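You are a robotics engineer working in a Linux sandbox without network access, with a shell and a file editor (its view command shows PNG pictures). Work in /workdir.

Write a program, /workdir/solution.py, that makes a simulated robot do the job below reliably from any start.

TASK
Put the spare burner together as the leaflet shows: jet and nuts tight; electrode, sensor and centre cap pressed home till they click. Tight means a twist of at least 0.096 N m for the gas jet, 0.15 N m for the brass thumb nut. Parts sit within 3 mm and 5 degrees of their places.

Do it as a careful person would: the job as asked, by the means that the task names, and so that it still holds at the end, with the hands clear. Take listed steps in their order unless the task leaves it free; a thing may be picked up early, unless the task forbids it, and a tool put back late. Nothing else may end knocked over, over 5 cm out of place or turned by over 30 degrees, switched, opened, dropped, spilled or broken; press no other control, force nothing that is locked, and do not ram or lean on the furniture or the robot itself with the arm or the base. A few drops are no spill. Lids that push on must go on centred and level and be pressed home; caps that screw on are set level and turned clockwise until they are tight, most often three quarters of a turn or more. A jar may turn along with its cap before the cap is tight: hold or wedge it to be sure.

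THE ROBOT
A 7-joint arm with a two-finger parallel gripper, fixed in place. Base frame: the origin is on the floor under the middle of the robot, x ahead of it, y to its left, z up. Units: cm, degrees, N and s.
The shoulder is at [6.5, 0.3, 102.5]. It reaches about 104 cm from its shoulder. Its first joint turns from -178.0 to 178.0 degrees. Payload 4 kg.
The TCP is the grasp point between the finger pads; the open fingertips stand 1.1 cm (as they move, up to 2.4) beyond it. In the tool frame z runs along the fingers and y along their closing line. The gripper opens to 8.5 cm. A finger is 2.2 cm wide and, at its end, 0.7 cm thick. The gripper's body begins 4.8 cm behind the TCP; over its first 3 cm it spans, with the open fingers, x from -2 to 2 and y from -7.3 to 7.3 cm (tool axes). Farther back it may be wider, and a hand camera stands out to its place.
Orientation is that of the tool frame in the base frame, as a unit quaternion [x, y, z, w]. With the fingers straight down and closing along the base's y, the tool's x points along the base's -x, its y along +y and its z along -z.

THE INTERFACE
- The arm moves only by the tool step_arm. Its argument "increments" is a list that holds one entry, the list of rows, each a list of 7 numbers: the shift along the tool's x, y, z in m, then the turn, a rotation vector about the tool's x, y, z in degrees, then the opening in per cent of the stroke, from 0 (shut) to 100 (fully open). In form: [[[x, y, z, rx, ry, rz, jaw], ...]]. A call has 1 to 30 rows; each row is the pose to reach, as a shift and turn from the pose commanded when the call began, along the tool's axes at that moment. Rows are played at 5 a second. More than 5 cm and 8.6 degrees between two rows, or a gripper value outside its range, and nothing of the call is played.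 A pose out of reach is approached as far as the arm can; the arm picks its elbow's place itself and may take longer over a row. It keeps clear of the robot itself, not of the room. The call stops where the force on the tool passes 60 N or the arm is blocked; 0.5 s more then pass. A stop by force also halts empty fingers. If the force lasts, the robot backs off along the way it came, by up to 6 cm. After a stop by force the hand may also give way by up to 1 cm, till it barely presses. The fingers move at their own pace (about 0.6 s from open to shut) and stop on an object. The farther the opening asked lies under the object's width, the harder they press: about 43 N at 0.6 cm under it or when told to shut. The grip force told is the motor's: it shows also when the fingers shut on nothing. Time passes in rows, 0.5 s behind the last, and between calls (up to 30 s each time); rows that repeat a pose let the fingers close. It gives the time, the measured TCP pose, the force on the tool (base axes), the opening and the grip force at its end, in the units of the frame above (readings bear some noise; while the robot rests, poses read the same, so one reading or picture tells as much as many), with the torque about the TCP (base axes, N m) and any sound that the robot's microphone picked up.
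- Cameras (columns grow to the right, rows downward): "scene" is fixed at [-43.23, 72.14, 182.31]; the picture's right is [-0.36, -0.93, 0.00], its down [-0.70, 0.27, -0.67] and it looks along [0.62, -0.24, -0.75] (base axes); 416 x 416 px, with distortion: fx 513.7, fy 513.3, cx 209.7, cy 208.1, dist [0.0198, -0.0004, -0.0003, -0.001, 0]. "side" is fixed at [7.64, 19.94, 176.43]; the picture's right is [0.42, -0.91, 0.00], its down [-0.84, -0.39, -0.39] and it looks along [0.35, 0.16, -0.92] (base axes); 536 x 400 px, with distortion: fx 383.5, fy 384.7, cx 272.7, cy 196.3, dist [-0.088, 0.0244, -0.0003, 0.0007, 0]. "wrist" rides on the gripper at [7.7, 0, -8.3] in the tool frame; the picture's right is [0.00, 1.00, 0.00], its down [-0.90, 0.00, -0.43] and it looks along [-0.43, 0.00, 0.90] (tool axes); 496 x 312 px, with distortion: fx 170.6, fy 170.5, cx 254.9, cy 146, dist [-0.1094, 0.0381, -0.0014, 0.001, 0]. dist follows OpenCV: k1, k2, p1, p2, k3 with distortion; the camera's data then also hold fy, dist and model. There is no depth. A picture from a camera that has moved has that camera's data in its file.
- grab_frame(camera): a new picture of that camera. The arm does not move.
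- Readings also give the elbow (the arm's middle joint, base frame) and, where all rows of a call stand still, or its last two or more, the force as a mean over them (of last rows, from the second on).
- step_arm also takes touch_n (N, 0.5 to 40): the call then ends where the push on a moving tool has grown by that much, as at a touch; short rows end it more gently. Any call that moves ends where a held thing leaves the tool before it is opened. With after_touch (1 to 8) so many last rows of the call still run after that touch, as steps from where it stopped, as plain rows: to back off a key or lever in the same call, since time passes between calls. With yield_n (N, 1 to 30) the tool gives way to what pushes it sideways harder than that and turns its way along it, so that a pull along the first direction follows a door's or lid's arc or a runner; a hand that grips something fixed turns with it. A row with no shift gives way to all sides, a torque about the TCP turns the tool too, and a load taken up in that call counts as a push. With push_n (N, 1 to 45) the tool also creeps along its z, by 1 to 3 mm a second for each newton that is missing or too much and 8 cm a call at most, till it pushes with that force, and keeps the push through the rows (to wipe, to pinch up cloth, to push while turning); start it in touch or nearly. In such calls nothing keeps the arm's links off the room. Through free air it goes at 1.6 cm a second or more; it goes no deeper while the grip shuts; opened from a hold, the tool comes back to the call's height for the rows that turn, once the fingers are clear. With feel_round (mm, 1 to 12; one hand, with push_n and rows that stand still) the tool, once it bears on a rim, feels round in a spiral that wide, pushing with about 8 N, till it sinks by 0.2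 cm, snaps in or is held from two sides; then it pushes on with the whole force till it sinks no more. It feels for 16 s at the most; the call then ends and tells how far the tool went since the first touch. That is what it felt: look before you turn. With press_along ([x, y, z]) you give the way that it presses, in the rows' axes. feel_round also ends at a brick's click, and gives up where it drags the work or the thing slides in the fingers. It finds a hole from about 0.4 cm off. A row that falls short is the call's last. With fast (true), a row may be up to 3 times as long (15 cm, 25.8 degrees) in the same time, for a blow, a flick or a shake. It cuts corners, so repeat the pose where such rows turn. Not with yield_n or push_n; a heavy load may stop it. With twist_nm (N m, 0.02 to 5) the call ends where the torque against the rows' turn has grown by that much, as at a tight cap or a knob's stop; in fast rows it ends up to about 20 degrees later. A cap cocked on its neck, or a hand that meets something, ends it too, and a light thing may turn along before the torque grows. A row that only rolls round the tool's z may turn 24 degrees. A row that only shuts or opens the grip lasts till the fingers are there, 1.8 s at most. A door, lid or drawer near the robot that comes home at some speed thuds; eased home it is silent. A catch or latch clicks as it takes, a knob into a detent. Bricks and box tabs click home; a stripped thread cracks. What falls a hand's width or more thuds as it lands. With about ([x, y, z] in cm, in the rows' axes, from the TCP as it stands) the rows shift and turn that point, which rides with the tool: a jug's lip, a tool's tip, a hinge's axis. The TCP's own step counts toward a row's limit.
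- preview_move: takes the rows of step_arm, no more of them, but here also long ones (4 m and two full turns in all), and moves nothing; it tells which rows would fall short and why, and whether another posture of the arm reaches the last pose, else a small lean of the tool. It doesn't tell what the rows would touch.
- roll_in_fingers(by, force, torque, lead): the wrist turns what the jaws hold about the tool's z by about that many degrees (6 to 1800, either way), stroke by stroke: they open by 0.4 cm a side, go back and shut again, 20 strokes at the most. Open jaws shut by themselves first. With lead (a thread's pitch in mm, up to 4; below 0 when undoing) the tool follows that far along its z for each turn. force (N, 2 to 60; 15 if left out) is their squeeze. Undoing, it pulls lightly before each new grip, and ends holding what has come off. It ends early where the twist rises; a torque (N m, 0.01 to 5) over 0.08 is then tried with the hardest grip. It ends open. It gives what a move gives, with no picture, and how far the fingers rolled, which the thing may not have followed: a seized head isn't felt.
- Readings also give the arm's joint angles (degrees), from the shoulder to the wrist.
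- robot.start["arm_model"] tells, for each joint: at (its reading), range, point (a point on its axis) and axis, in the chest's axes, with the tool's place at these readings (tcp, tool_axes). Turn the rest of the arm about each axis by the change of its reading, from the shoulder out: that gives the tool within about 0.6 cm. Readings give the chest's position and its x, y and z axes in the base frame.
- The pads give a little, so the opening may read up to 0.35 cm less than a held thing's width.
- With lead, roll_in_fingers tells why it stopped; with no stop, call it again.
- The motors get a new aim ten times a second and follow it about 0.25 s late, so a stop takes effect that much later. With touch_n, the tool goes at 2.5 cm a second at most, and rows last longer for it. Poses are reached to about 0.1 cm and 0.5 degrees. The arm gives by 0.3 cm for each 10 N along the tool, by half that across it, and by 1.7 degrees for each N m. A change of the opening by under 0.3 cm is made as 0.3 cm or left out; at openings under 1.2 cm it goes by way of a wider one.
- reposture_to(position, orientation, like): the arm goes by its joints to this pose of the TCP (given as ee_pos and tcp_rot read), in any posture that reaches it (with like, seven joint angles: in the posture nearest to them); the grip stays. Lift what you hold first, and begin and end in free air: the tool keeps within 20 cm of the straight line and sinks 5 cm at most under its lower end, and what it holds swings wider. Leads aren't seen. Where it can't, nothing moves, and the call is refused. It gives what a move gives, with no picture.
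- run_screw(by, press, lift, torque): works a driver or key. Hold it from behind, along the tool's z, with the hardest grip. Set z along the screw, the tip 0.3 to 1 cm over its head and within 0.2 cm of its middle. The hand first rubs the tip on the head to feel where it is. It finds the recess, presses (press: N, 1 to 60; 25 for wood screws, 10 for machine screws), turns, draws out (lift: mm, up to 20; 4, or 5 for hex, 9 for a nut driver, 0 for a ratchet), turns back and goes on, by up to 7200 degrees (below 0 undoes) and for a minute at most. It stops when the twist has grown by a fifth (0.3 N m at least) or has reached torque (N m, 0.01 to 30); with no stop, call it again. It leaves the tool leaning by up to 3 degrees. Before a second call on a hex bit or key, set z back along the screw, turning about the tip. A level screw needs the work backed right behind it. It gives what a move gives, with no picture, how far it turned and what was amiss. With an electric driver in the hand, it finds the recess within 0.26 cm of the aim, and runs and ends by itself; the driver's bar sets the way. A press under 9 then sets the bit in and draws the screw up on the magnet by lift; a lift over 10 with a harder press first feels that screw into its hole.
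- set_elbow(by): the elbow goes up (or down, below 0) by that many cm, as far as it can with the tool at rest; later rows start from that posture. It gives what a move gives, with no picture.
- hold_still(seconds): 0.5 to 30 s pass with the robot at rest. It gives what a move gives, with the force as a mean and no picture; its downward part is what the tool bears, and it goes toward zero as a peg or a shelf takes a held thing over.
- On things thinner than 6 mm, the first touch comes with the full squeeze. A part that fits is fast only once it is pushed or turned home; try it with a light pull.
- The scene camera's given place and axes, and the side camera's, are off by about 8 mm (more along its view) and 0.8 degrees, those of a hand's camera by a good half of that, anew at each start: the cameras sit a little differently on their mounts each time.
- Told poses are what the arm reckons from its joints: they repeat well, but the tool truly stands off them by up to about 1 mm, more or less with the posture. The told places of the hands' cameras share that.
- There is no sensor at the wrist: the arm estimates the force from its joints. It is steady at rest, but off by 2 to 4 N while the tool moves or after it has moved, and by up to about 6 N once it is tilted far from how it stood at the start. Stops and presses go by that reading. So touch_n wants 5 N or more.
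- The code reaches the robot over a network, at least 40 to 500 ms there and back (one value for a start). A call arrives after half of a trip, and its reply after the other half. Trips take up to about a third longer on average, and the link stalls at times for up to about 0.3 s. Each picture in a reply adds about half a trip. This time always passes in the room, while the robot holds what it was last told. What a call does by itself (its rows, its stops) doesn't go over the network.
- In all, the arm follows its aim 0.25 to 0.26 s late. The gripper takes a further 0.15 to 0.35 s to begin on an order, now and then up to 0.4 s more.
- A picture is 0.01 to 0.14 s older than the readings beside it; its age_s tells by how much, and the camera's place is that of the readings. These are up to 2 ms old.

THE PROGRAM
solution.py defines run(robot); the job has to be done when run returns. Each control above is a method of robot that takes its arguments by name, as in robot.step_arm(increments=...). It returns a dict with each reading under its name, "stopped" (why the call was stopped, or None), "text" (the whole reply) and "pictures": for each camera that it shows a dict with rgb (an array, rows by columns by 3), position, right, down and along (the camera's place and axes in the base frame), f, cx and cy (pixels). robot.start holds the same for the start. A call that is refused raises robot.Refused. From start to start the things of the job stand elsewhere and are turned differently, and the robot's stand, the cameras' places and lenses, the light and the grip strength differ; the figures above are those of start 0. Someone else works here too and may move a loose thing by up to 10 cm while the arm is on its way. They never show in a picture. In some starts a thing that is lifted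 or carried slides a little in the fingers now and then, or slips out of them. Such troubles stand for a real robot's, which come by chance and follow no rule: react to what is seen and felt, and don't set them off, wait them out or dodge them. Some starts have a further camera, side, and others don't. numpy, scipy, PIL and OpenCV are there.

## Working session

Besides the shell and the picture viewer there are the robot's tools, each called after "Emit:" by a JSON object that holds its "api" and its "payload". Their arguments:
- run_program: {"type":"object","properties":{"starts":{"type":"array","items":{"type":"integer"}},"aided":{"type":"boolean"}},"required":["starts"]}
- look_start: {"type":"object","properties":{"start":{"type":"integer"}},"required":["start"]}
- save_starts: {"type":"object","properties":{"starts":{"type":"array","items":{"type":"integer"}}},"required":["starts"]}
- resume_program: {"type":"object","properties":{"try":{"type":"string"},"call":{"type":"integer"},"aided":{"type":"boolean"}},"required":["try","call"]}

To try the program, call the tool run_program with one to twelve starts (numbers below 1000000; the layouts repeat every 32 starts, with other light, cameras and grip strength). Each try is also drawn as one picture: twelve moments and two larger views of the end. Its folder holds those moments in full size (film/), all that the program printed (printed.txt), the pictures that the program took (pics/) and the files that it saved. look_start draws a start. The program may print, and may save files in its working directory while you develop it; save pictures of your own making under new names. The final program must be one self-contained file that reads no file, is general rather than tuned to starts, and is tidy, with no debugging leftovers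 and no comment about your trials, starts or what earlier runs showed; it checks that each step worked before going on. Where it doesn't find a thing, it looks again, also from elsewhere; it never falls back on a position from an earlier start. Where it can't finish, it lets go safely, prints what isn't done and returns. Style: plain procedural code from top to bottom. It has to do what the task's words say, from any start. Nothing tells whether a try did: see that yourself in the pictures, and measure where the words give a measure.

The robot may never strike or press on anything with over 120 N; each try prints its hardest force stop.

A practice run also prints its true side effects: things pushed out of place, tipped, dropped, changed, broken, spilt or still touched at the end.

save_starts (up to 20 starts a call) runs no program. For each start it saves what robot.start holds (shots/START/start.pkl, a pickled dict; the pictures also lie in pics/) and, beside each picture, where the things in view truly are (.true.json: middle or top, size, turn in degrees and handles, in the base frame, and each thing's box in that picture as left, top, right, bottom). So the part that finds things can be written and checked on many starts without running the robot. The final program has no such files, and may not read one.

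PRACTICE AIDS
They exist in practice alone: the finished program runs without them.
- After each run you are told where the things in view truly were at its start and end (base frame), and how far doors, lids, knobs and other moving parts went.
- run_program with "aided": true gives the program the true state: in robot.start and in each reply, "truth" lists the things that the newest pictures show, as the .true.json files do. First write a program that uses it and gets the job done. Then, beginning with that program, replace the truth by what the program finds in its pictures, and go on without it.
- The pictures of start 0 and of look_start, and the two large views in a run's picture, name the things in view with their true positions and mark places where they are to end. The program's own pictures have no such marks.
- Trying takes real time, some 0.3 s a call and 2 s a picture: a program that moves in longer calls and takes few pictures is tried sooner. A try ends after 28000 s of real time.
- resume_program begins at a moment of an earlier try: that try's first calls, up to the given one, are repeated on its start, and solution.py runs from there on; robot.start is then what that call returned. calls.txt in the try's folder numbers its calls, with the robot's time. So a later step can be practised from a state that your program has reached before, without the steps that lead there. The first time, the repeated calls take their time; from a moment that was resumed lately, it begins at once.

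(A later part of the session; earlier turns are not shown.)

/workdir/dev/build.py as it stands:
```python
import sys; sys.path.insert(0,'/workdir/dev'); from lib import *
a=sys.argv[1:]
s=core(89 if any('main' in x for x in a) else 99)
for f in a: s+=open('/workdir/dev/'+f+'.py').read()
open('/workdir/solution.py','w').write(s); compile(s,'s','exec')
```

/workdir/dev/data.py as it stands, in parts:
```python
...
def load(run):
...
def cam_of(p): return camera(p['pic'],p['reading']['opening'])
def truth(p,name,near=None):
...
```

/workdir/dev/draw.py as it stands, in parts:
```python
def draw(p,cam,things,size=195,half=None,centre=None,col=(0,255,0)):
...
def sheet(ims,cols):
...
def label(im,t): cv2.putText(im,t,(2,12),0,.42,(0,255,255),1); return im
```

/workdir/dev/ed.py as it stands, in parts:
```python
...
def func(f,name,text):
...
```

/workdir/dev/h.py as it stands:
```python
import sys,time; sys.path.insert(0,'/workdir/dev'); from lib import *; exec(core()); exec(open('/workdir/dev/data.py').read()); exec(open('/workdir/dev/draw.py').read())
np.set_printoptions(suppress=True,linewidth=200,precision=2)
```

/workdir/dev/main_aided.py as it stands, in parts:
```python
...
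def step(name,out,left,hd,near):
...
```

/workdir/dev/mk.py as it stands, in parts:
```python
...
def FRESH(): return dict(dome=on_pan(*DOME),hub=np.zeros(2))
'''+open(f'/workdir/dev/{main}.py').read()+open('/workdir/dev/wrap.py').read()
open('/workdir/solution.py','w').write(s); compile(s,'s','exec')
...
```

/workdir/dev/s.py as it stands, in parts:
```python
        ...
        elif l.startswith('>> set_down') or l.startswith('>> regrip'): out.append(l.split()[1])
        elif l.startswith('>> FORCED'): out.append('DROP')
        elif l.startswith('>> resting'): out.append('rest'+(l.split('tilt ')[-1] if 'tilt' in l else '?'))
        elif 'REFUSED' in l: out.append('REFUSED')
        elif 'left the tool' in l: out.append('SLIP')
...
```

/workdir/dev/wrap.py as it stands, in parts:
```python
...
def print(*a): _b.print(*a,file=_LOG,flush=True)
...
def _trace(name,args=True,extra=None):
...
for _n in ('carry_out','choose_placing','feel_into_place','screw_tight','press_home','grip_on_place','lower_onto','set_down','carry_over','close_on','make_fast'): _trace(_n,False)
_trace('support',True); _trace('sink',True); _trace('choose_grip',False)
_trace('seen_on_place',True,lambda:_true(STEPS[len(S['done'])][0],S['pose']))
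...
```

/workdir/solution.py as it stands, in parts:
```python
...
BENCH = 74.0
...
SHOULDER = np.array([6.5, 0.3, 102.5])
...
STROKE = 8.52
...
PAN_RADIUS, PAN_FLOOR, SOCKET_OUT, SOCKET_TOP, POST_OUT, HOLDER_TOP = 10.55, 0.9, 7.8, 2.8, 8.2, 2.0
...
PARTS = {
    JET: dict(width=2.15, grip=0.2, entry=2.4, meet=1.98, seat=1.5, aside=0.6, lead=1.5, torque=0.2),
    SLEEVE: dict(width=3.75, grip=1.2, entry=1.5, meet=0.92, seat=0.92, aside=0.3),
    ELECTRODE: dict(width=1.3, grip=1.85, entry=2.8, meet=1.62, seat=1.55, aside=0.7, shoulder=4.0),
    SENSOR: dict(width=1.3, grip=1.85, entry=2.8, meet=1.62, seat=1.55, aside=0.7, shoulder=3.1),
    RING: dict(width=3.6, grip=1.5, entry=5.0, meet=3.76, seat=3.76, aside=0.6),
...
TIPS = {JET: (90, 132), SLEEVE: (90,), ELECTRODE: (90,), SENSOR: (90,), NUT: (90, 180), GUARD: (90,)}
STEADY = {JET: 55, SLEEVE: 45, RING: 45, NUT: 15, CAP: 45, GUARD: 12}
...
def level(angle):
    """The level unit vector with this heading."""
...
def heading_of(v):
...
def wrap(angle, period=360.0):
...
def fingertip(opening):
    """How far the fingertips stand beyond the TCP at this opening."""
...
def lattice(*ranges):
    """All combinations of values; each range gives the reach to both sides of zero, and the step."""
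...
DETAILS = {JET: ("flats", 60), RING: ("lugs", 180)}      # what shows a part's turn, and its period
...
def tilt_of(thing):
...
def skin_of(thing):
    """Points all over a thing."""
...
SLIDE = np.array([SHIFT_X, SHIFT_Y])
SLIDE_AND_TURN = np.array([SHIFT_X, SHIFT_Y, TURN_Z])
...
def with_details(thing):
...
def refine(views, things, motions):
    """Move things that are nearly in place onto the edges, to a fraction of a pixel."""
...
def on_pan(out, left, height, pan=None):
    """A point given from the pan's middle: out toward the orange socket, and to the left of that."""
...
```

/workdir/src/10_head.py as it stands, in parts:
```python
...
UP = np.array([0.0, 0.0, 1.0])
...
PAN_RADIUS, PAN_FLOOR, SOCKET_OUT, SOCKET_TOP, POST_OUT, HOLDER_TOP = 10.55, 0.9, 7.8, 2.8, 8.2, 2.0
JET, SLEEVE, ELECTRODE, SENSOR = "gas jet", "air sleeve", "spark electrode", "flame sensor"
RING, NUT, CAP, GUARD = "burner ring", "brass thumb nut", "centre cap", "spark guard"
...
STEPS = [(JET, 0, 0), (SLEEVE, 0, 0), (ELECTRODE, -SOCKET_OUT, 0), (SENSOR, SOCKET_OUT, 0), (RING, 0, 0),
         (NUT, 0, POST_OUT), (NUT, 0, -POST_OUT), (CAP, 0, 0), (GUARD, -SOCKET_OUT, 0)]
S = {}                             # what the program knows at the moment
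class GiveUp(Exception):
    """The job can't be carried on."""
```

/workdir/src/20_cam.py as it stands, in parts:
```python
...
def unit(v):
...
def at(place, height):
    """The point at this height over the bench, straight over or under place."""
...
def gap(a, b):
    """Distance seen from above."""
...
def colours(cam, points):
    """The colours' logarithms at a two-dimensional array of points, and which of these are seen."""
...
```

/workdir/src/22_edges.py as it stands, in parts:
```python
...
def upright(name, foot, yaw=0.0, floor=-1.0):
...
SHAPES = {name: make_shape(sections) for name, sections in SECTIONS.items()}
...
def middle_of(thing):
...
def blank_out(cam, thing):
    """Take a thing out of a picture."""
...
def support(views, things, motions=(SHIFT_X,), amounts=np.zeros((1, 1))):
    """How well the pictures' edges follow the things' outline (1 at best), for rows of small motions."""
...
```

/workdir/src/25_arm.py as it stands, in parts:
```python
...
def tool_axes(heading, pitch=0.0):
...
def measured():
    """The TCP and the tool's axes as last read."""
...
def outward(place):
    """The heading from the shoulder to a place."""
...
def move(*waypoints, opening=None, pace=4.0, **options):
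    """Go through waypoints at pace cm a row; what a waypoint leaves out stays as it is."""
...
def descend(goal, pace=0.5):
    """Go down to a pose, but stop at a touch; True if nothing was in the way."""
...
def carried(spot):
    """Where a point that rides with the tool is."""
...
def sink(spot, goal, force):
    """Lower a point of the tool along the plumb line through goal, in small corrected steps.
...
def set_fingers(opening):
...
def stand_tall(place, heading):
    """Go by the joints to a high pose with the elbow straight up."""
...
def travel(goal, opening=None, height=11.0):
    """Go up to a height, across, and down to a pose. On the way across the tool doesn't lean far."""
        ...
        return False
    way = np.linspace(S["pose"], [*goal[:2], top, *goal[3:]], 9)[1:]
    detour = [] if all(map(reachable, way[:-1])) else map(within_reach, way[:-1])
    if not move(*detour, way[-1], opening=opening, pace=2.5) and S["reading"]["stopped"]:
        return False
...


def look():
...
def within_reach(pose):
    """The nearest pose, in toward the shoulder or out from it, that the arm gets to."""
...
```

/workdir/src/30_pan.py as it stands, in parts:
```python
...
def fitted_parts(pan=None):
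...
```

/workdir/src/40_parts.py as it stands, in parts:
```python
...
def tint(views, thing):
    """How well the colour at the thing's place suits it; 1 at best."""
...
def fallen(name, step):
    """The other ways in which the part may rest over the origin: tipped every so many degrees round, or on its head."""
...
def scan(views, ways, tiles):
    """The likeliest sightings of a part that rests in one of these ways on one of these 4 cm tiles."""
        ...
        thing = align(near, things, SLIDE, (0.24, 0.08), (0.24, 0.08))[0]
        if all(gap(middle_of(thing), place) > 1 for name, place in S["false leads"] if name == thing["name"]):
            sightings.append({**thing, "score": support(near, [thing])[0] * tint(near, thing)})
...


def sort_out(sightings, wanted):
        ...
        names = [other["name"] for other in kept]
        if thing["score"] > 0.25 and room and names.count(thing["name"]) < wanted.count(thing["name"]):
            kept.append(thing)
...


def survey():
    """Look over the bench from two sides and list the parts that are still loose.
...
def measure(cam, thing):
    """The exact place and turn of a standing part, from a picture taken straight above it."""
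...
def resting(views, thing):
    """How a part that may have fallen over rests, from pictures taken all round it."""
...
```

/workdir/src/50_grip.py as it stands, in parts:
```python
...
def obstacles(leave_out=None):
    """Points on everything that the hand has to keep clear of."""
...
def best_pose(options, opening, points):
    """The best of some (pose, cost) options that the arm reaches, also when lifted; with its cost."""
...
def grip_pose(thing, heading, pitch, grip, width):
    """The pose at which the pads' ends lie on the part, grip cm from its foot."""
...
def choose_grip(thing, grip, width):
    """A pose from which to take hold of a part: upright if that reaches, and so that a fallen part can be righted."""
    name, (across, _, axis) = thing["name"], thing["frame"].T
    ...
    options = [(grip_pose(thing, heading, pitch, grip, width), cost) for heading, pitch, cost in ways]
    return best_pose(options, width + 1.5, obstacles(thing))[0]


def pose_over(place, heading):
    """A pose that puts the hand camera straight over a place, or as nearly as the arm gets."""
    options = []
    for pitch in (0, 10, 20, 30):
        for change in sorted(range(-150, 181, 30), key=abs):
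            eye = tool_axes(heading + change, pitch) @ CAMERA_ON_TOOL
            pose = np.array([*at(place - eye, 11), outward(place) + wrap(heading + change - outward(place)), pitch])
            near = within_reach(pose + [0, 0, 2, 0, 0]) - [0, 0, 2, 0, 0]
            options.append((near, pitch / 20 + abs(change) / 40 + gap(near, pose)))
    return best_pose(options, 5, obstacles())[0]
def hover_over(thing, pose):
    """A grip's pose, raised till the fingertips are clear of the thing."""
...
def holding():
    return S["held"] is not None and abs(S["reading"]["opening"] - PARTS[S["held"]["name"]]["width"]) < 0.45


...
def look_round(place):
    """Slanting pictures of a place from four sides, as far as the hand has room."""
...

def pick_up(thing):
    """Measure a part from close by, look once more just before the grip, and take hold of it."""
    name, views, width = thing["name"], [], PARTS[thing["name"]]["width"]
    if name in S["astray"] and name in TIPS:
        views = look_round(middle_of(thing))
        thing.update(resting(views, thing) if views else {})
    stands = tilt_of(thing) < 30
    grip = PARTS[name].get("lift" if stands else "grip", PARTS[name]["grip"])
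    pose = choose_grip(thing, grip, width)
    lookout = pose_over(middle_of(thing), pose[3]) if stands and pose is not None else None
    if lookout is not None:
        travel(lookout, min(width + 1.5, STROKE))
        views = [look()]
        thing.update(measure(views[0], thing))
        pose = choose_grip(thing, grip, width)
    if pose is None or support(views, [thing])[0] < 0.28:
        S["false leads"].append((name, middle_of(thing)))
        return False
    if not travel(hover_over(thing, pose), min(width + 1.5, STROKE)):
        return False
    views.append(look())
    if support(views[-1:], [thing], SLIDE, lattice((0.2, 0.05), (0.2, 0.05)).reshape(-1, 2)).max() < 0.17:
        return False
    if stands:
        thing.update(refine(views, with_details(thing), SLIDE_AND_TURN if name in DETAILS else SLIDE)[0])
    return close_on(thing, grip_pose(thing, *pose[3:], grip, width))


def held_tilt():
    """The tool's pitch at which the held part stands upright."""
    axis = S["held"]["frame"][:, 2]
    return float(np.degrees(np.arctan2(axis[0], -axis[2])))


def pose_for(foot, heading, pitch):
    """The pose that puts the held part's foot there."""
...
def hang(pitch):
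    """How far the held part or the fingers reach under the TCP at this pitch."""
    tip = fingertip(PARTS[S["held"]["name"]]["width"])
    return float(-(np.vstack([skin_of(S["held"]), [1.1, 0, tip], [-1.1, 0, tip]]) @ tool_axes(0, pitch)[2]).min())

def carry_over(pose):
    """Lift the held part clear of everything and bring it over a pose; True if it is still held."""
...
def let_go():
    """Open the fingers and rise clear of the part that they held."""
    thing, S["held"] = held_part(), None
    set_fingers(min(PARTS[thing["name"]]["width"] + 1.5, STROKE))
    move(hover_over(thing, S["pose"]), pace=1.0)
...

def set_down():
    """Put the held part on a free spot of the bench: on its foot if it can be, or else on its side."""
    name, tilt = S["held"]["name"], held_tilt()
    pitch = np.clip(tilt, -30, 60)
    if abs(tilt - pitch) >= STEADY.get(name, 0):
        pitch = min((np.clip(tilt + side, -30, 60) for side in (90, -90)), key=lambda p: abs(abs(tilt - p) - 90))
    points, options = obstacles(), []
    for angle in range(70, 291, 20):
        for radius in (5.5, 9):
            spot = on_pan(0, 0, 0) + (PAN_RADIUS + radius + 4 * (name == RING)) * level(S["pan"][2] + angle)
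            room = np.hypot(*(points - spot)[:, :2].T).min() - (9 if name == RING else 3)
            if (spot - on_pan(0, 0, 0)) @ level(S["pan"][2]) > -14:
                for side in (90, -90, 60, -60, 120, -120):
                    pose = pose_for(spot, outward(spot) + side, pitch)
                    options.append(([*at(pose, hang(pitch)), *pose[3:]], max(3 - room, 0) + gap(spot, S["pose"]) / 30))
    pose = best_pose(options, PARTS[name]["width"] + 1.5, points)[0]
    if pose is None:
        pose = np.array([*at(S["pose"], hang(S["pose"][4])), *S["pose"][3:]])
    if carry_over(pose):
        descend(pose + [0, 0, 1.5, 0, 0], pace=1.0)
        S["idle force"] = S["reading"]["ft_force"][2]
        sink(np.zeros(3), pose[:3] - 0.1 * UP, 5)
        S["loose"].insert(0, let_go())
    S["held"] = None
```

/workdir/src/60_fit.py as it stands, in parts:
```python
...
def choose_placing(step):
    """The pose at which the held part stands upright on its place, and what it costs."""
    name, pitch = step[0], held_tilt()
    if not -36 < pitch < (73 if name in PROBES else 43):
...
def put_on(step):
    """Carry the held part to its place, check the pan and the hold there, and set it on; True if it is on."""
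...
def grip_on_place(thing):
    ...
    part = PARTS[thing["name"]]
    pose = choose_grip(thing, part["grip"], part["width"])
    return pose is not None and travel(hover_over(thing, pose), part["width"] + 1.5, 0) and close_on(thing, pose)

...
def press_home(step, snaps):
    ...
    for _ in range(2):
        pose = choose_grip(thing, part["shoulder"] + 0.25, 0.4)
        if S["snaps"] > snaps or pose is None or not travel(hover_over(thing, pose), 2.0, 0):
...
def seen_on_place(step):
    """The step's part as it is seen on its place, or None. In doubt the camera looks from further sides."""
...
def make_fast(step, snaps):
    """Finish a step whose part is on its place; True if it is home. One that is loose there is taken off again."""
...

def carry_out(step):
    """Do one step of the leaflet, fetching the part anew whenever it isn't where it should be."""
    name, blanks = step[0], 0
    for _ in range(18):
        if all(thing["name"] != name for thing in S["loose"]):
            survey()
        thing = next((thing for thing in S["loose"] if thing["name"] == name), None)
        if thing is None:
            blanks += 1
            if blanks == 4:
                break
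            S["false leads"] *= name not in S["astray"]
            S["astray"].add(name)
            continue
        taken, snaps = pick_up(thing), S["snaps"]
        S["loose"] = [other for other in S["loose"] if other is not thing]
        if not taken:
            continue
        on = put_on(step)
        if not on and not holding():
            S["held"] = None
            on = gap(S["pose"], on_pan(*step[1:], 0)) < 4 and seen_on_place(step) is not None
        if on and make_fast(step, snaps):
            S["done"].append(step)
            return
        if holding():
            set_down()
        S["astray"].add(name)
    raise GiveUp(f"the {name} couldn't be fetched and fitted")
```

```bash
cd /workdir; cat > dev/fails.py <<'E'
exec(open('/workdir/dev/h.py').read())
import glob,pickle,collections
CASES=[(32,8),(33,1),(33,2),(34,3),(36,3),(36,4),(37,2),(40,4),(42,8),(45,1),(45,4),(38,8),(33,4),(35,4)]
ims=[]
for s,k in CASES:
    L=pickle.load(open(f'/workdir/runs/024_start{s}/log.pkl','rb'))
    name=STEPS[k][0]; best=[]
    for p in L['pics']:
        if len(p['state']['done'])!=k or name not in p['state']['astray'] or 'survey' not in p['tag']: continue
        t=truth(p,name)
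        if t is None: continue
        S.update(p['state']); cam=cam_of(p); c=np.array(t['centre'])
        if colours(cam,c[None,None])[1].all(): best.append((np.linalg.norm(cam['origin']-c),len(best),p,cam,t))
        if len(best)>8: break
    for _,_,p,cam,t in sorted(best)[:2]:
        ims.append(label(draw(p,cam,[upright(JET,(0,0,0))],size=170,half=11 if name==RING else 6,centre=np.array(t['centre'])),f"{s} {name[-8:]} t{t['tilt']} r{gap(t['centre'],S['pan']):.1f}"))
sheet(ims,8)
E
python3 dev/fails.py
```

```text
(no output)
```

View /workdir/dev/v.png

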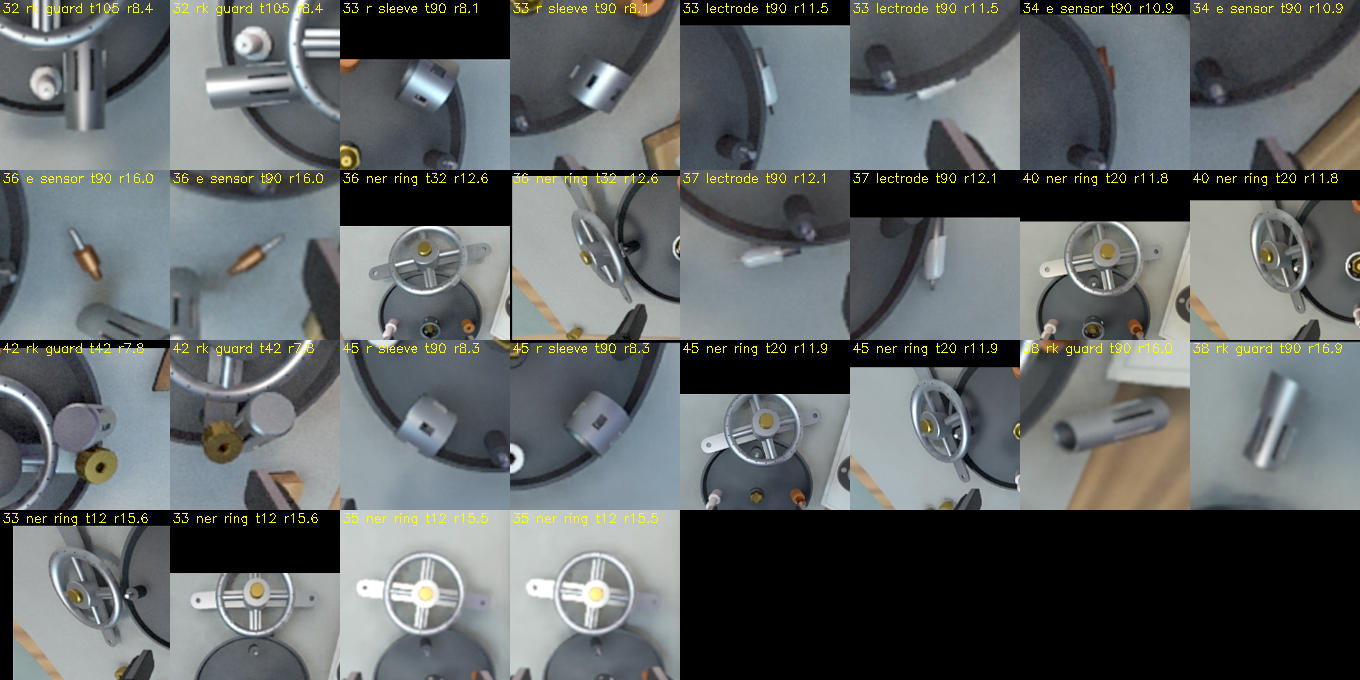

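```bash
cd /workdir; f(){ awk -v a="$2" '/^==/{f=index($0,a)} f' runs/024_start$1/log.txt | grep '^>>\|@' | grep -v 'support pan\|pan_has\|survey\|carry_over  -> True\|close_on  -> True' | grep -v "^     " | cut -c1-190 | sed 's/spark //g; s/flame //g; s/air //g' | sed -n "$3"; echo; }; f 38 guard 9,48p; f 45 sleeve 9,20p; f 36 sensor 9,14p; f 37 electrode 9,16p
```

```text
>> resting  -> guard@[43.29 51.51 75.42] ax[0.46 0.89 0.  ] yaw62.7 TRUE [44.7, 54.4, 75.5] yaw 153.0 tilt 90
>> choose_grip  -> [45.58 55.96 77.32 62.72  0.  ] 
>> support guard 4 0.40
>> support guard 1 0.53
>> pick_up [guard@[43.29 51.51 75.42] ax[0.46 0.89 0.  ] yaw62.7 s0.46] -> True TRUE [44.7, 54.4, 75.5] yaw 153.0 tilt 90
>> choose_placing  -> [None, inf] 
>> sink [[0. 0. 0.], [36.98 35.59 77.27], 5] -> [36.97 35.61 77.33] 
>> set_down  -> None 
>> resting  -> guard@[38.22 30.74 75.42] ax[-0.23  0.97  0.  ] yaw103.4 TRUE [37.4, 33.8, 75.4] yaw -166.0 tilt 90
>> choose_grip  -> [ 37.06  35.6   77.32 103.43   0.  ] 
>> support guard 4 0.53
>> support guard 1 0.50
>> pick_up [guard@[38.22 30.74 75.42] ax[-0.23  0.97  0.  ] yaw103.4 s0.46] -> True TRUE [37.5, 33.8, 75.4] yaw -166.0 tilt 90
>> choose_placing  -> [None, inf] 
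>> sink [[0. 0. 0.], [36.99 35.55 77.19], 5] -> [36.97 35.6  77.3 ] 
>> set_down  -> None 
>> resting  -> guard@[38.1  30.5  75.42] ax[-0.24  0.97  0.  ] yaw104.0 TRUE [37.2, 33.6, 75.5] yaw -166.0 tilt 90
>> choose_grip  -> [ 36.89  35.36  77.32 103.97   0.  ] 
>> support guard 4 0.49
>> support guard 1 0.52
>> pick_up [guard@[38.1  30.5  75.42] ax[-0.24  0.97  0.  ] yaw104.0 s0.46] -> True TRUE [37.3, 33.6, 75.4] yaw -166.0 tilt 90
>> choose_placing  -> [None, inf] 
>> sink [[0. 0. 0.], [36.99 35.54 77.19], 5] -> [37.01 35.52 77.26] 
>> set_down  -> None 
>> resting  -> guard@[38.22 30.81 75.42] ax[-0.18  0.98  0.  ] yaw100.6 TRUE [37.5, 33.9, 75.5] yaw -167.0 tilt 90
>> choose_grip  -> [ 37.3   35.72  77.32 100.57   0.  ] 
>> support guard 4 0.46
>> support guard 1 0.53
>> pick_up [guard@[38.22 30.81 75.42] ax[-0.18  0.98  0.  ] yaw100.6 s0.46] -> True TRUE [37.6, 33.8, 75.4] yaw -169.0 tilt 90
>> choose_placing  -> [None, inf] 
>> sink [[0. 0. 0.], [36.98 35.57 77.24], 5] -> [37.   35.56 77.36] 
>> set_down  -> None 
>> resting  -> guard@[38.22 30.63 75.42] ax[-0.23  0.97  0.  ] yaw103.3 TRUE [37.4, 33.7, 75.4] yaw -166.0 tilt 90
>> choose_grip  -> [ 37.07  35.49  77.32 103.3    0.  ] 
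>> support guard 4 0.50
>> support guard 1 0.54
>> pick_up [guard@[38.22 30.63 75.42] ax[-0.23  0.97  0.  ] yaw103.3 s0.46] -> True TRUE [37.4, 33.7, 75.4] yaw -167.0 tilt 90
>> choose_placing  -> [None, inf] 
>> sink [[0. 0. 0.], [36.97 35.6  77.2 ], 5] -> [37.02 35.58 77.28] 
>> set_down  -> None 

>> resting  -> sleeve@[34.78 39.79 75.9 ] ax[0.96 0.28 0.  ] yaw16.2 TRUE [45.3, 35.1, 76.7] yaw -82.0 tilt 90
>> choose_grip  -> [ 36.95  40.42  77.67  16.22 -30.  ] 
>> support sleeve 4 0.16
>> pick_up [sleeve@[34.78 39.79 75.9 ] ax[0.96 0.28 0.  ] yaw16.2 s0.31] -> False TRUE [45.3, 35.1, 76.7] yaw -82.0 tilt 90
>> resting  -> sleeve@[40.45 53.06 76.8 ] ax[ 0.3  -0.95  0.  ] yaw-72.7 TRUE [45.3, 35.1, 76.7] yaw -82.0 tilt 90
>> choose_grip  -> [ 41.12  50.9   78.57 -72.73 -30.  ] 
>> support sleeve 4 0.18
>> pick_up [sleeve@[40.45 53.06 76.8 ] ax[ 0.3  -0.95  0.  ] yaw-72.7 s0.36] -> False TRUE [45.3, 35.1, 76.7] yaw -82.0 tilt 90
>> resting  -> sleeve@[58.1   5.47 75.9 ] ax[0.8 0.6 0. ] yaw36.8 TRUE [45.3, 35.1, 76.7] yaw -82.0 tilt 90
>> choose_grip  -> [ 59.91   6.82  77.67  36.8  -30.  ] 
>> support sleeve 4 0.16
>> pick_up [sleeve@[58.1   5.47 75.9 ] ax[0.8 0.6 0. ] yaw36.8 s0.33] -> False TRUE [45.3, 35.1, 76.7] yaw -82.0 tilt 90

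>> resting  -> sensor@[51.84 30.28 74.65] ax[-0.05  1.    0.  ] yaw92.9 TRUE [51.6, 32.7, 74.7] yaw -1.0 tilt 90
>> choose_grip  -> [ 51.69  33.27  76.84  92.94 -30.  ] 
>> support sensor 4 0.26
>> pick_up [sensor@[51.84 30.28 74.65] ax[-0.05  1.    0.  ] yaw92.9 s0.31] -> False TRUE [51.6, 32.7, 74.7] yaw -1.0 tilt 90
>> resting  -> sensor@[51.92 30.34 74.65] ax[-0.07  1.    0.  ] yaw94.1 TRUE [51.6, 32.7, 74.7] yaw -1.0 tilt 90
>> choose_grip  -> [ 51.7   33.32  76.84  94.1  -30.  ] 

>> resting  -> electrode@[52.29 -8.88 74.65] ax[-0.98 -0.21  0.  ] yaw-167.8 TRUE [49.9, -9.4, 74.7] yaw -77.0 tilt 90
>> choose_grip  -> [  49.37   -9.51   76.84 -167.75  -30.  ] 
>> support electrode 4 0.34
>> support electrode 1 0.38
>> close_on  -> False 
>> pick_up [electrode@[52.29 -8.88 74.65] ax[-0.98 -0.21  0.  ] yaw-167.8 s0.34] -> False TRUE [49.9, -9.4, 74.7] yaw -77.0 tilt 90
>> resting  -> electrode@[52.32 -8.84 74.65] ax[-0.98 -0.22  0.  ] yaw-167.5 TRUE [49.9, -9.4, 74.7] yaw -77.0 tilt 90
>> choose_grip  -> [  49.4    -9.49   76.84 -167.49  -30.  ] 
```

```bash
cd /workdir; cat > dev/t.py <<'E'
exec(open('/workdir/dev/h.py').read())
import glob,pickle,collections
ims=[]
for s,k in [(45,1),(33,1),(33,2),(34,3),(36,3),(37,2)]:
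    L=pickle.load(open(f'/workdir/runs/024_start{s}/log.pkl','rb')); name=STEPS[k][0]
    P=[p for p in L['pics'] if len(p['state']['done'])==k and name in p['state']['astray'] and 'survey' in p['tag']][:12]
    S.update(P[-1]['state']); views=[cam_of(p) for p in P]
    for cam in views:
        for thing in fitted_parts(): blank_out(cam, thing)
    t=[truth(p,name) for p in P if truth(p,name)][-1]; c=np.array(t['centre']); inside=gap(c,S['pan'])<10
    tile=at(c,PAN_FLOOR*inside)
    near=[i for i in sorted(range(12), key=lambda i: gap(views[i]["origin"], tile)) if colours(views[i], tile[None, None] + UP)[1].all()][:4]
    r=max(scan(views,fallen(name,15 if SHAPES[name]['height']>3 else 30),[tile]) or [None],key=lambda t:t and t['score'])
    print(s,name,t['centre'],t['yaw'],'->',None if r is None else (middle_of(r),r['frame'][:,2],round(r['score'],2),[support([views[i]],[r])[0].round(2) for i in near],tint([views[i] for i in near],r)))
    if r: ims+=[label(draw(P[i],views[i],[r],size=150,half=4,centre=c),str(s)) for i in near]
sheet(ims,8)
E
python3 dev/t.py; grep -h '^     ' runs/024_start45/log.txt | grep sleeve | cut -c1-100 | sed -n 2,18p
```

```text
45 air sleeve [45.3, 35.1, 76.7] -82.0 -> (array([45.3, 35.1, 76.8]), array([-1.,  0.,  0.]), np.float64(0.22), [np.float64(0.28), np.float64(0.16), np.float64(0.18), np.float64(0.19)], 1.0)
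33 air sleeve [47.9, 53.3, 76.8] 22.0 -> (array([48.88, 54.01, 76.8 ]), array([-0.87, -0.5 ,  0.  ]), np.float64(0.27), [np.float64(0.14), np.float64(0.29), np.float64(0.33), np.float64(0.22)], 1.0)
33 spark electrode [50.4, 49.2, 74.7] -15.0 -> (array([50.3 , 48.94, 74.65]), array([0.26, 0.97, 0.  ]), np.float64(0.26), [np.float64(0.27), np.float64(0.22), np.float64(0.25), np.float64(0.13)], 1.0)
34 flame sensor [50.2, 35.2, 74.6] 155.0 -> (array([50.2 , 35.04, 74.65]), array([-0.26, -0.97,  0.  ]), np.float64(0.04), [np.float64(0.24), np.float64(0.17), np.float64(0.15), np.float64(0.1)], 0.2157168506668348)
36 flame sensor [51.6, 32.7, 74.7] -1.0 -> (array([51.52, 32.78, 74.65]), array([0., 1., 0.]), np.float64(0.31), [np.float64(0.13), np.float64(0.29), np.float64(0.28), np.float64(0.37)], 0.9890673962331981)
37 spark electrode [49.9, -9.4, 74.7] -77.0 -> (array([49.98, -9.48, 74.65]), array([-0.97, -0.26,  0.  ]), np.float64(0.34), [np.float64(0.25), np.float64(0.28), np.float64(0.3), np.float64(0.28)], 1.0)
     air sleeve@[33.29 37.58 75.9 ] ax[0.87 0.5  0.  ] yaw30.0 s0.31 TRUE [45.3, 35.1, 76.7] yaw -82
     air sleeve@[38.56 51.61 76.8 ] ax[ 0.5  -0.87  0.  ] yaw-60.0 s0.36 TRUE [45.3, 35.1, 76.7] yaw
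     air sleeve@[59.75  4.54 75.9 ] ax[-1.  0.  0.] yaw180.0 s0.33 TRUE [45.3, 35.1, 76.7] yaw -82.0
     air sleeve@[33.21 37.66 75.9 ] ax[0.87 0.5  0.  ] yaw30.0 s0.31 TRUE [45.3, 35.1, 76.7] yaw -82
     air sleeve@[40.28 48.99 76.8 ] ax[-0.5   0.87  0.  ] yaw120.0 s0.35 TRUE [45.3, 35.1, 76.7] yaw
     air sleeve@[59.58  4.71 75.9 ] ax[-1.  0.  0.] yaw180.0 s0.33 TRUE [45.3, 35.1, 76.7] yaw -82.0
     air sleeve@[33.21 37.74 75.9 ] ax[0.87 0.5  0.  ] yaw30.0 s0.31 TRUE [45.3, 35.1, 76.7] yaw -82
     air sleeve@[38.56 51.61 76.8 ] ax[ 0.5  -0.87  0.  ] yaw-60.0 s0.36 TRUE [45.3, 35.1, 76.7] yaw
     air sleeve@[59.75  4.54 75.9 ] ax[-1.  0.  0.] yaw180.0 s0.33 TRUE [45.3, 35.1, 76.7] yaw -82.0
     air sleeve@[33.29 37.58 75.9 ] ax[0.87 0.5  0.  ] yaw30.0 s0.31 TRUE [45.3, 35.1, 76.7] yaw -82
     air sleeve@[51.23 -1.61 75.9 ] ax[1. 0. 0.] yaw0.0 s0.33 TRUE [45.3, 35.1, 76.7] yaw -82.0 tilt
     air sleeve@[59.58  4.71 75.9 ] ax[-1.  0.  0.] yaw180.0 s0.36 TRUE [45.3, 35.1, 76.7] yaw -82.0
     air sleeve@[33.21 37.66 75.9 ] ax[0.87 0.5  0.  ] yaw30.0 s0.31 TRUE [45.3, 35.1, 76.7] yaw -82
     air sleeve@[38.88 51.41 76.8 ] ax[ 0.5  -0.87  0.  ] yaw-60.0 s0.34 TRUE [45.3, 35.1, 76.7] yaw
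     air sleeve@[59.58  4.71 75.9 ] ax[-1.  0.  0.] yaw180.0 s0.33 TRUE [45.3, 35.1, 76.7] yaw -82.0
     air sleeve@[33.29 37.5  75.9 ] ax[0.87 0.5  0.  ] yaw30.0 s0.32 TRUE [45.3, 35.1, 76.7] yaw -82
     air sleeve@[38.56 51.61 76.8 ] ax[ 0.5  -0.87  0.  ] yaw-60.0 s0.36 TRUE [45.3, 35.1, 76.7] yaw
```

View /workdir/dev/v.png

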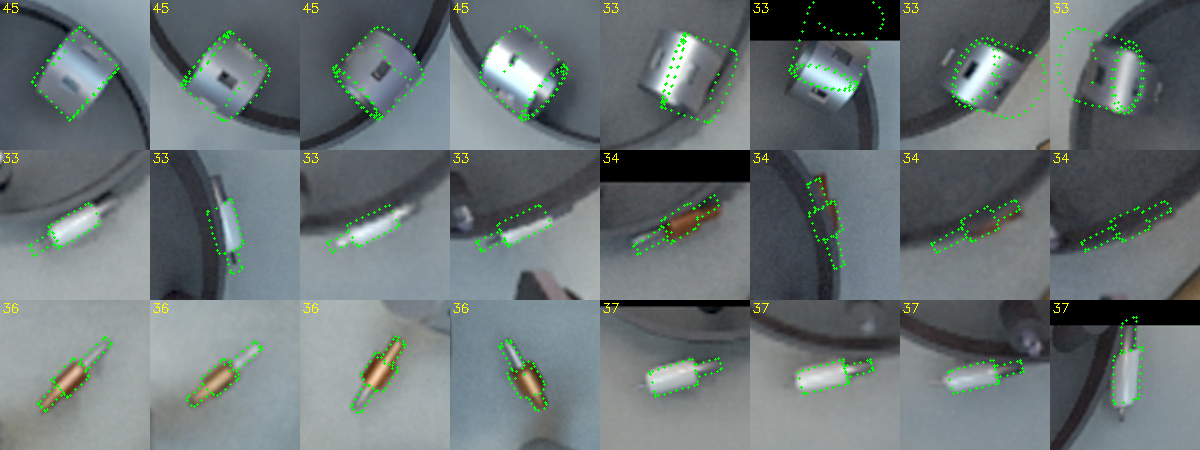

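```bash
cd /workdir; cat > dev/t2.py <<'E'
import pickle,glob,numpy as np
for d in sorted(glob.glob('/workdir/runs/024_*'))[:5]+glob.glob('/workdir/runs/023_start23'):
    J=np.array([p['reading']['joint angles'] for p in pickle.load(open(d+'/log.pkl','rb'))['pics']]); print(d[-7:],J.min(0),J.max(0))
    if d.endswith('35'): print(J[66:72])
E
python3 dev/t2.py
cat > dev/t.py <<'E'
import sys; sys.path.insert(0,'/workdir/dev'); from ed import *
# posture
sub('25_arm.py','''    way = np.linspace(S["pose"], [*goal[:2], top, *goal[3:]], 9)[1:]
''','''    joints = S["reading"]["joint angles"]
    if abs(goal[4]) <= 40 and (joints[5] < 0 or abs(joints[2]) > 95):
        # The wrist has flipped over or the elbow has dropped; there is room to undo that in front of the pan.
        front = at(SHOULDER + 45 * level(outward(S["pose"])), 32)
        move(at(S["pose"], 25), front)
        stand_tall(front, outward(front) + 45)
    way = np.linspace([*at(S["pose"], max(top, S["pose"][2] - BENCH)), *S["pose"][3:]], [*goal[:2], top, *goal[3:]], 9)[1:]
''')
sub('25_arm.py','''    way = np.linspace([*at(S["pose"], max(top, S["pose"][2] - BENCH)), *S["pose"][3:]], [*goal[:2], top, *goal[3:]], 9)[1:]
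''','''    way = np.linspace(S["pose"], [*goal[:2], top, *goal[3:]], 9)[1:]
''')
sub('25_arm.py','there is room to undo that in front of the pan.','that is undone high up, away from the wall.')
# false leads
sub('40_parts.py','gap(middle_of(thing), place) > 1 for','gap(middle_of(thing), place) > 1.5 for')
sub('40_parts.py','thing["score"] > 0.25 and room','thing["score"] > 0.2 and room')
# grips
sub('50_grip.py','''    return best_pose(options, width + 1.5, obstacles(thing))[0]

''','''    return best_pose(options, width + 1.5, obstacles(thing))


def choose_grip_by_ends(thing):
    """The same for a part that lies against something, so that no finger gets in beside it."""
    length = SHAPES[thing["name"]]["height"]
    height = skin_of(thing)[:, 2].min() - BENCH + 0.15 + fingertip(length)
    options = [([*at(middle_of(thing) + off * level(heading), height), heading, 0.0], abs(off))
               for heading in heading_of(thing["frame"][:, 2]) + np.array([90, -90]) for off in (0, 0.6, -0.6)]
    return best_pose(options, length + 1.5, obstacles(thing))

''')
sub('50_grip.py','"""A pose from which to take hold of a part: upright if that reaches, and so that a fallen part can be righted."""',
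 '"""A pose for gripping a part, and its cost: upright if that reaches, and so that a fallen part can be righted."""')
sub('50_grip.py','abs(S["reading"]["opening"] - PARTS[S["held"]["name"]]["width"]) < 0.45','abs(S["reading"]["opening"] - S["held"]["width"]) < 0.45')
func('50_grip.py','close_on','''
def close_on(thing, pose, width):
    """Go down round a part from over it, and grip it; True if the fingers found it there."""
    opening = S["opening"]
    if descend(pose):
        set_fingers(0)
        tcp, axes = measured()
        centring = (middle_of(thing) - tcp) @ axes * [0, 1, 0]
        S["held"] = {"name": thing["name"], "foot": (thing["foot"] - tcp) @ axes - centring,
                     "frame": axes.T @ thing["frame"], "floor": -1.0, "width": width}
        if holding():
            return True
        S["held"] = None
        set_fingers(opening)
    else:
        S["clutter"] += [carried([0, side * (opening / 2 + 0.35), fingertip(opening)]) for side in (1, -1)]
    move(hover_over(thing, S["pose"]), pace=1.5)
    return False
''')
func('50_grip.py','pick_up','''
def pick_up(thing):
    """Measure a part from close by, look once more just before the grip, and take hold of it."""
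    name, lead, views, width = thing["name"], middle_of(thing), [], PARTS[thing["name"]]["width"]
    if name in S["astray"] and name in TIPS:
        views = look_round(lead)
        thing.update(resting(views, thing) if views else {})
    stands = tilt_of(thing) < 30
    grip = PARTS[name].get("lift" if stands else "grip", PARTS[name]["grip"])
    pose, cost = choose_grip(thing, grip, width)
    if cost > 10 and abs(tilt_of(thing) - 90) < 20 and choose_grip_by_ends(thing)[1] < cost:
        pose, width = choose_grip_by_ends(thing)[0], SHAPES[name]["height"]
    opening = min(width + 1.5, STROKE)
    lookout = pose_over(middle_of(thing), pose[3]) if stands and pose is not None else None
    if lookout is not None:
        travel(lookout, opening)
        views = [look()]
        thing.update(measure(views[0], thing))
        pose = choose_grip(thing, grip, width)[0]
    if pose is None or support(views, [thing])[0] < (0.28 if stands else 0.21):
        S["false leads"].append((name, lead))
        return False
    if not travel(hover_over(thing, pose), opening):
        return False
    views.append(look())
    if support(views[-1:], [thing], SLIDE, lattice((0.2, 0.05), (0.2, 0.05)).reshape(-1, 2)).max() < 0.15:
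        return False
    if stands:
        thing.update(refine(views, with_details(thing), SLIDE_AND_TURN if name in DETAILS else SLIDE)[0])
        pose = grip_pose(thing, *pose[3:], grip, width)
    return close_on(thing, pose, width)
''')
func('50_grip.py','held_tilt','''
def righting_pitch():
    """The tool's pitch at which the held part stands upright; out of range if it is held by its ends."""
    axis = S["held"]["frame"][:, 2]
    return float(np.degrees(np.arctan2(axis[0], -axis[2]))) if abs(axis[1]) < 0.5 else 180.0
''')
sub('50_grip.py','tip = fingertip(PARTS[S["held"]["name"]]["width"])','tip = fingertip(S["held"]["width"])')
sub('50_grip.py','set_fingers(min(PARTS[thing["name"]]["width"] + 1.5, STROKE))','set_fingers(min(thing["width"] + 1.5, STROKE))')
func('50_grip.py','set_down','''
def set_down():
    """Put the held part on a free spot of the bench: on its foot if it can be, or else on its side."""
    name, axis = S["held"]["name"], S["held"]["frame"][:, 2]
    pitch = np.clip(righting_pitch(), -30, 60)
    stands = abs(righting_pitch() - pitch) < STEADY.get(name, 0)
    if not stands:
        pitch = min(range(-30, 61, 2), key=lambda pitch: abs(tool_axes(0, pitch)[2] @ axis) + abs(pitch) / 1000)
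    points, options = obstacles(), []
    for angle in range(70, 291, 20):
        for radius in (5.5, 9):
            spot = on_pan(0, 0, 0) + (PAN_RADIUS + radius + 4 * (name == RING)) * level(S["pan"][2] + angle)
            room = np.hypot(*(points - spot)[:, :2].T).min() - (9 if name == RING else 3)
            for side in range(-140, 141, 28) if (spot - on_pan(0, 0, 0)) @ level(S["pan"][2]) > -14 else ():
                pose = pose_for(spot, outward(spot) + side, pitch)
                # A lying part is best righted when its top points back and to one side of the arm.
                lie = abs(wrap(heading_of(tool_axes(side, pitch) @ axis)))
                cost = max(3 - room, 0) + gap(spot, S["pose"]) / 30 + abs((abs(side) if stands else lie - 35) - 90) / 30
                options.append(([*at(pose, hang(pitch)), *pose[3:]], cost))
    pose = best_pose(options, S["held"]["width"] + 1.5, points)[0]
    if pose is None:
        pose = np.array([*at(S["pose"], hang(S["pose"][4])), *S["pose"][3:]])
    if carry_over(pose):
        descend(pose + [0, 0, 1.5, 0, 0], pace=1.0)
        S["idle force"] = S["reading"]["ft_force"][2]
        sink(np.zeros(3), pose[:3] - 0.1 * UP, 5)
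        S["loose"].insert(0, let_go())
    S["held"] = None
''')
sub('60_fit.py','name, pitch = step[0], held_tilt()','name, pitch = step[0], righting_pitch()')
sub('60_fit.py','''    pose = choose_grip(thing, part["grip"], part["width"])
    return pose is not None and travel(hover_over(thing, pose), part["width"] + 1.5, 0) and close_on(thing, pose)''',
'''    pose = choose_grip(thing, part["grip"], part["width"])[0]
    return (pose is not None and travel(hover_over(thing, pose), part["width"] + 1.5, 0)
            and close_on(thing, pose, part["width"]))''')
sub('60_fit.py','pose = choose_grip(thing, part["shoulder"] + 0.25, 0.4)','pose = choose_grip(thing, part["shoulder"] + 0.25, 0.4)[0]')
E
python3 dev/t.py; python3 dev/build.py; python3 -m pyflakes solution.py; cat dev/feas.py
```

```text
start32 [   8.1   19.9  -25.8   20.3  -58.7   28.9 -124.4] [ 95.2  79.8  34.  135.9  19.2  95.1 125.1]
start33 [  13.7   24.5  -20.2   19.4  -32.5   26.3 -129.1] [104.9  71.2  34.4 118.6  17.4 100.5 121.5]
start34 [  -2.4   16.7  -30.3   55.2  -23.6   23.9 -122.4] [ 95.1  57.6  33.8 131.4  22.6  80.8 113.9]
start35 [ -90.2   11.3 -118.4   62.1 -175.  -118.  -132.7] [ 91.8  93.5  41.4 140.2  28.   79.6 175.6]
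[[  -4.7   34.   -10.8  104.     9.    43.1  114.3]
 [ -11.8   37.8    7.6  125.3 -104.9   24.8  -37.6]
 [  91.8   52.7   41.4  140.2  -87.8  -28.3   -5.9]
 [ -49.4   88.4 -110.4   83.5  -89.2 -110.8  175.4]
 [ -35.7   20.2  -33.3  111.5 -166.4  -52.7   85.5]
 [  -4.7   18.3  -21.7  111.8 -171.4  -51.3   69.1]]
start36 [  15.5   18.9  -22.8   42.2  -21.1   30.6 -126.1] [ 94.4  57.5  30.9 118.   17.7  83.7 119.7]
start23 [ -35.8    5.8  -25.2   79.3  -40.3   16.8 -128.9] [ 70.4  47.6  32.2 141.4  17.7  78.3 104.8]
exec(open('/workdir/dev/h.py').read())
L=pickle.load(open('/workdir/dev/layouts32.pkl','rb'))
for s in sorted(L):
    pan,parts=L[s]
    if pan is None or np.ndim(pan)==0: pan=np.array([29.7,48.4,45.])
    S.update(pan=np.array(pan,float),done=[],clutter=[],held=None,pose=np.array([*pan[:2],90,pan[2],0]))
    S['dome']=on_pan(*DOME)
    S['loose']=[upright(n,at(c,0.6 if n in PROBES else 0),y,HOLDER_TOP if n in PROBES else -1) for n,c,y in parts if n in PARTS]
    out=[]
    for o,l,h,hd in ((0, 0, 17, 90), (0, 8, 18, 90), (0, -6, 18, 90), (0, 0, 9, 90), (0, 0, 9, 0),(0, 0, 9, -90), (-10, -16, 18, -90), (-10, -2, 18, -90),(0,-20,18,90),(0,22,18,90),(-10,26,18,-90)):
        q=on_pan(o,l,h); p=within_reach(np.array([*q,outward(q)+np.clip(pan[2]+hd-outward(q),-140,140),0])); g=gap(p,on_pan(o,l,h))
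        if g>0.5 or not reachable(p): out.append(f'st({o},{l},{h}):{g:.0f}'+('' if reachable(p) else '!!'))
    for step in STEPS:
        th=next((t for t in S["loose"] if t["name"]==step[0]),None)
        if th is None: S["done"].append(step); continue
        pass; nm=step[0].split()[-1]
        g=choose_grip(th)
        if g is None: out.append(nm+':NOGRIP'); S['loose'].remove(th) if 0 else S.update(loose=[t for t in S['loose'] if t is not th]); S['done'].append(step); continue
        lo=pose_over(middle_of(th),g[3]); cr=crowding(g,PARTS[step[0]]['width']+1.5,obstacles(th))
        ax=tool_axes(*g[3:]); S['held']={**th,'foot':(th['foot']-g[:3])@ax,'frame':ax.T@th['frame']}; S['pose']=g
        S['loose']=[t for t in S['loose'] if t is not th]
        p,c=choose_placing(step)
        note=''
        if g[4]!=0: note+=f' p{g[4]:.0f}'
        if cr>1: note+=f' crowd{cr:.1f}'
        if lo is None: note+=' NOLOOK'
        elif abs(wrap(lo[3]-g[3]))>1 or lo[4]: note+=f' look{wrap(lo[3]-g[3]):.0f}/{lo[4]:.0f}'
        if c>1: note+=f' place{c:.1f}'
        if not reachable(hover_over(th,g)): note+=' HOVER'
        if note: out.append(nm+':'+note)
        if p is not None: S['pose']=p
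        S['done'].append(step)
    print(s,' | '.join(out))
python3.13: No module named pyflakes
```

```bash
cd /workdir; cat > dev/t.py <<'E'
import sys; sys.path.insert(0,'/workdir/dev'); from ed import *
sub('10_head.py','''S = {}     ''','''ATTEMPTS = 18                      # at each step
S = {}     ''')
func('60_fit.py','carry_out','''
def carry_out(step):
    """Do one step of the leaflet, fetching the part anew whenever it isn't where it should be."""
    name, blanks = step[0], 0
    for attempt in range(ATTEMPTS):
        if attempt == 2:
            S["astray"].add(name)
        if all(thing["name"] != name for thing in S["loose"]):
            survey()
        thing = next((thing for thing in S["loose"] if thing["name"] == name), None)
        if thing is None:
            blanks += 1
            if blanks == 4:
                break
            S["false leads"] = []
            S["astray"].add(name)
            continue
        taken, snaps = pick_up(thing), S["snaps"]
        S["loose"] = [other for other in S["loose"] if other is not thing]
        if not taken:
            continue
        on = put_on(step)
        if not on and not holding():
            S["held"] = None
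            on = gap(S["pose"], on_pan(*step[1:], 0)) < 4 and seen_on_place(step) is not None
        if on and make_fast(step, snaps):
            S["done"].append(step)
            return
        if holding():
            set_down()
        S["astray"].add(name)
    raise GiveUp(f"the {name} couldn't be fetched and fitted")
''')
sub('/workdir/dev/feas.py','g=choose_grip(th)',"P=PARTS[step[0]]; g=choose_grip(th,P.get('lift',P['grip']),P['width'])[0]")
sub('/workdir/dev/feas.py',"'frame':ax.T@th['frame']}","'frame':ax.T@th['frame'],'width':P['width']}")
sub('/workdir/dev/wrap.py',"_trace('choose_grip',False)","_trace('choose_grip',False); _trace('choose_grip_by_ends',False); _trace('stand_tall',False)")
sub('/workdir/dev/s.py',"        elif 'REFUSED' in l","        elif l.startswith('>> choose_grip_by'): out.append('ends')\n        elif l.startswith('>> stand_tall'): out.append('tall')\n        elif 'REFUSED' in l")
E
python3 dev/t.py; python3 dev/feas.py | grep -i 'NOGRIP\|NOLOOK\|place\|HOVER\|!!\|crowd'
cat > dev/drop.py <<'E'

ATTEMPTS=8
_dropped=[]; _carry=carry_over; _carry_out=carry_out; _P={}; _run0=run
def screw_tight(step): return True,1.0
def run(robot):
    r=np.random.default_rng(int(robot.start['pictures']['scene']['rgb'].astype(np.int64).sum()))
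    _P.update(rng=r,plan=[r.choice([JET,SLEEVE]),r.choice([ELECTRODE,SENSOR]),NUT,GUARD]); print('>> PLAN',_P['plan'])
    _run0(robot)
def carry_over(pose):
    name,r=S['held']['name'],_P['rng']
    if name not in _dropped:
        _dropped.append(name)
        move(S['pose'][:3]+2*UP,pace=1.0); move(at(S['pose'],10.5),pace=3); kind='straight'
        if r.random()<0.5:
            kind='wall'; p=S['pan'][:2]+unit(S['pose'][:2]-S['pan'][:2])*r.uniform(12.5,13.5); h=heading_of(p-S['pan'][:2])+90; h=outward(p)+wrap(h-outward(p),180)
            move(within_reach(np.array([*at(p,11),h,0])),pace=2.5); move([*at(S['pose'],7.5+2*(name==GUARD)),h,30])
        set_fingers(PARTS[name]['width']+0.5); set_fingers(0)
        print('>> FORCED DROP',name,kind,S['pose'])
        return holding()
    return _carry(pose)
def carry_out(step):
    if step[0] not in _P['plan'] or step[0] in _dropped: return
    global STEPS
    STEPS=S['done']+[step]+[s for s in STEPS if s not in S['done'] and s!=step]
    try: _carry_out(step)
    except GiveUp as e:
        print('Stopped',e)
        if holding(): set_down()
E
python3 - <<'E'
import sys; sys.path.insert(0,'/workdir/dev'); from ed import *
sub('/workdir/dev/s.py',"out.append('DROP')","out.append('DROP-'+('wall' if 'wall' in l else 'str'))")
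sub('/workdir/dev/drop.py',"def screw_tight(step): return True,1.0","def screw_tight(step): return True,1.0")
E
python3 dev/build.py drop wrap
```

```text
(no output)
```

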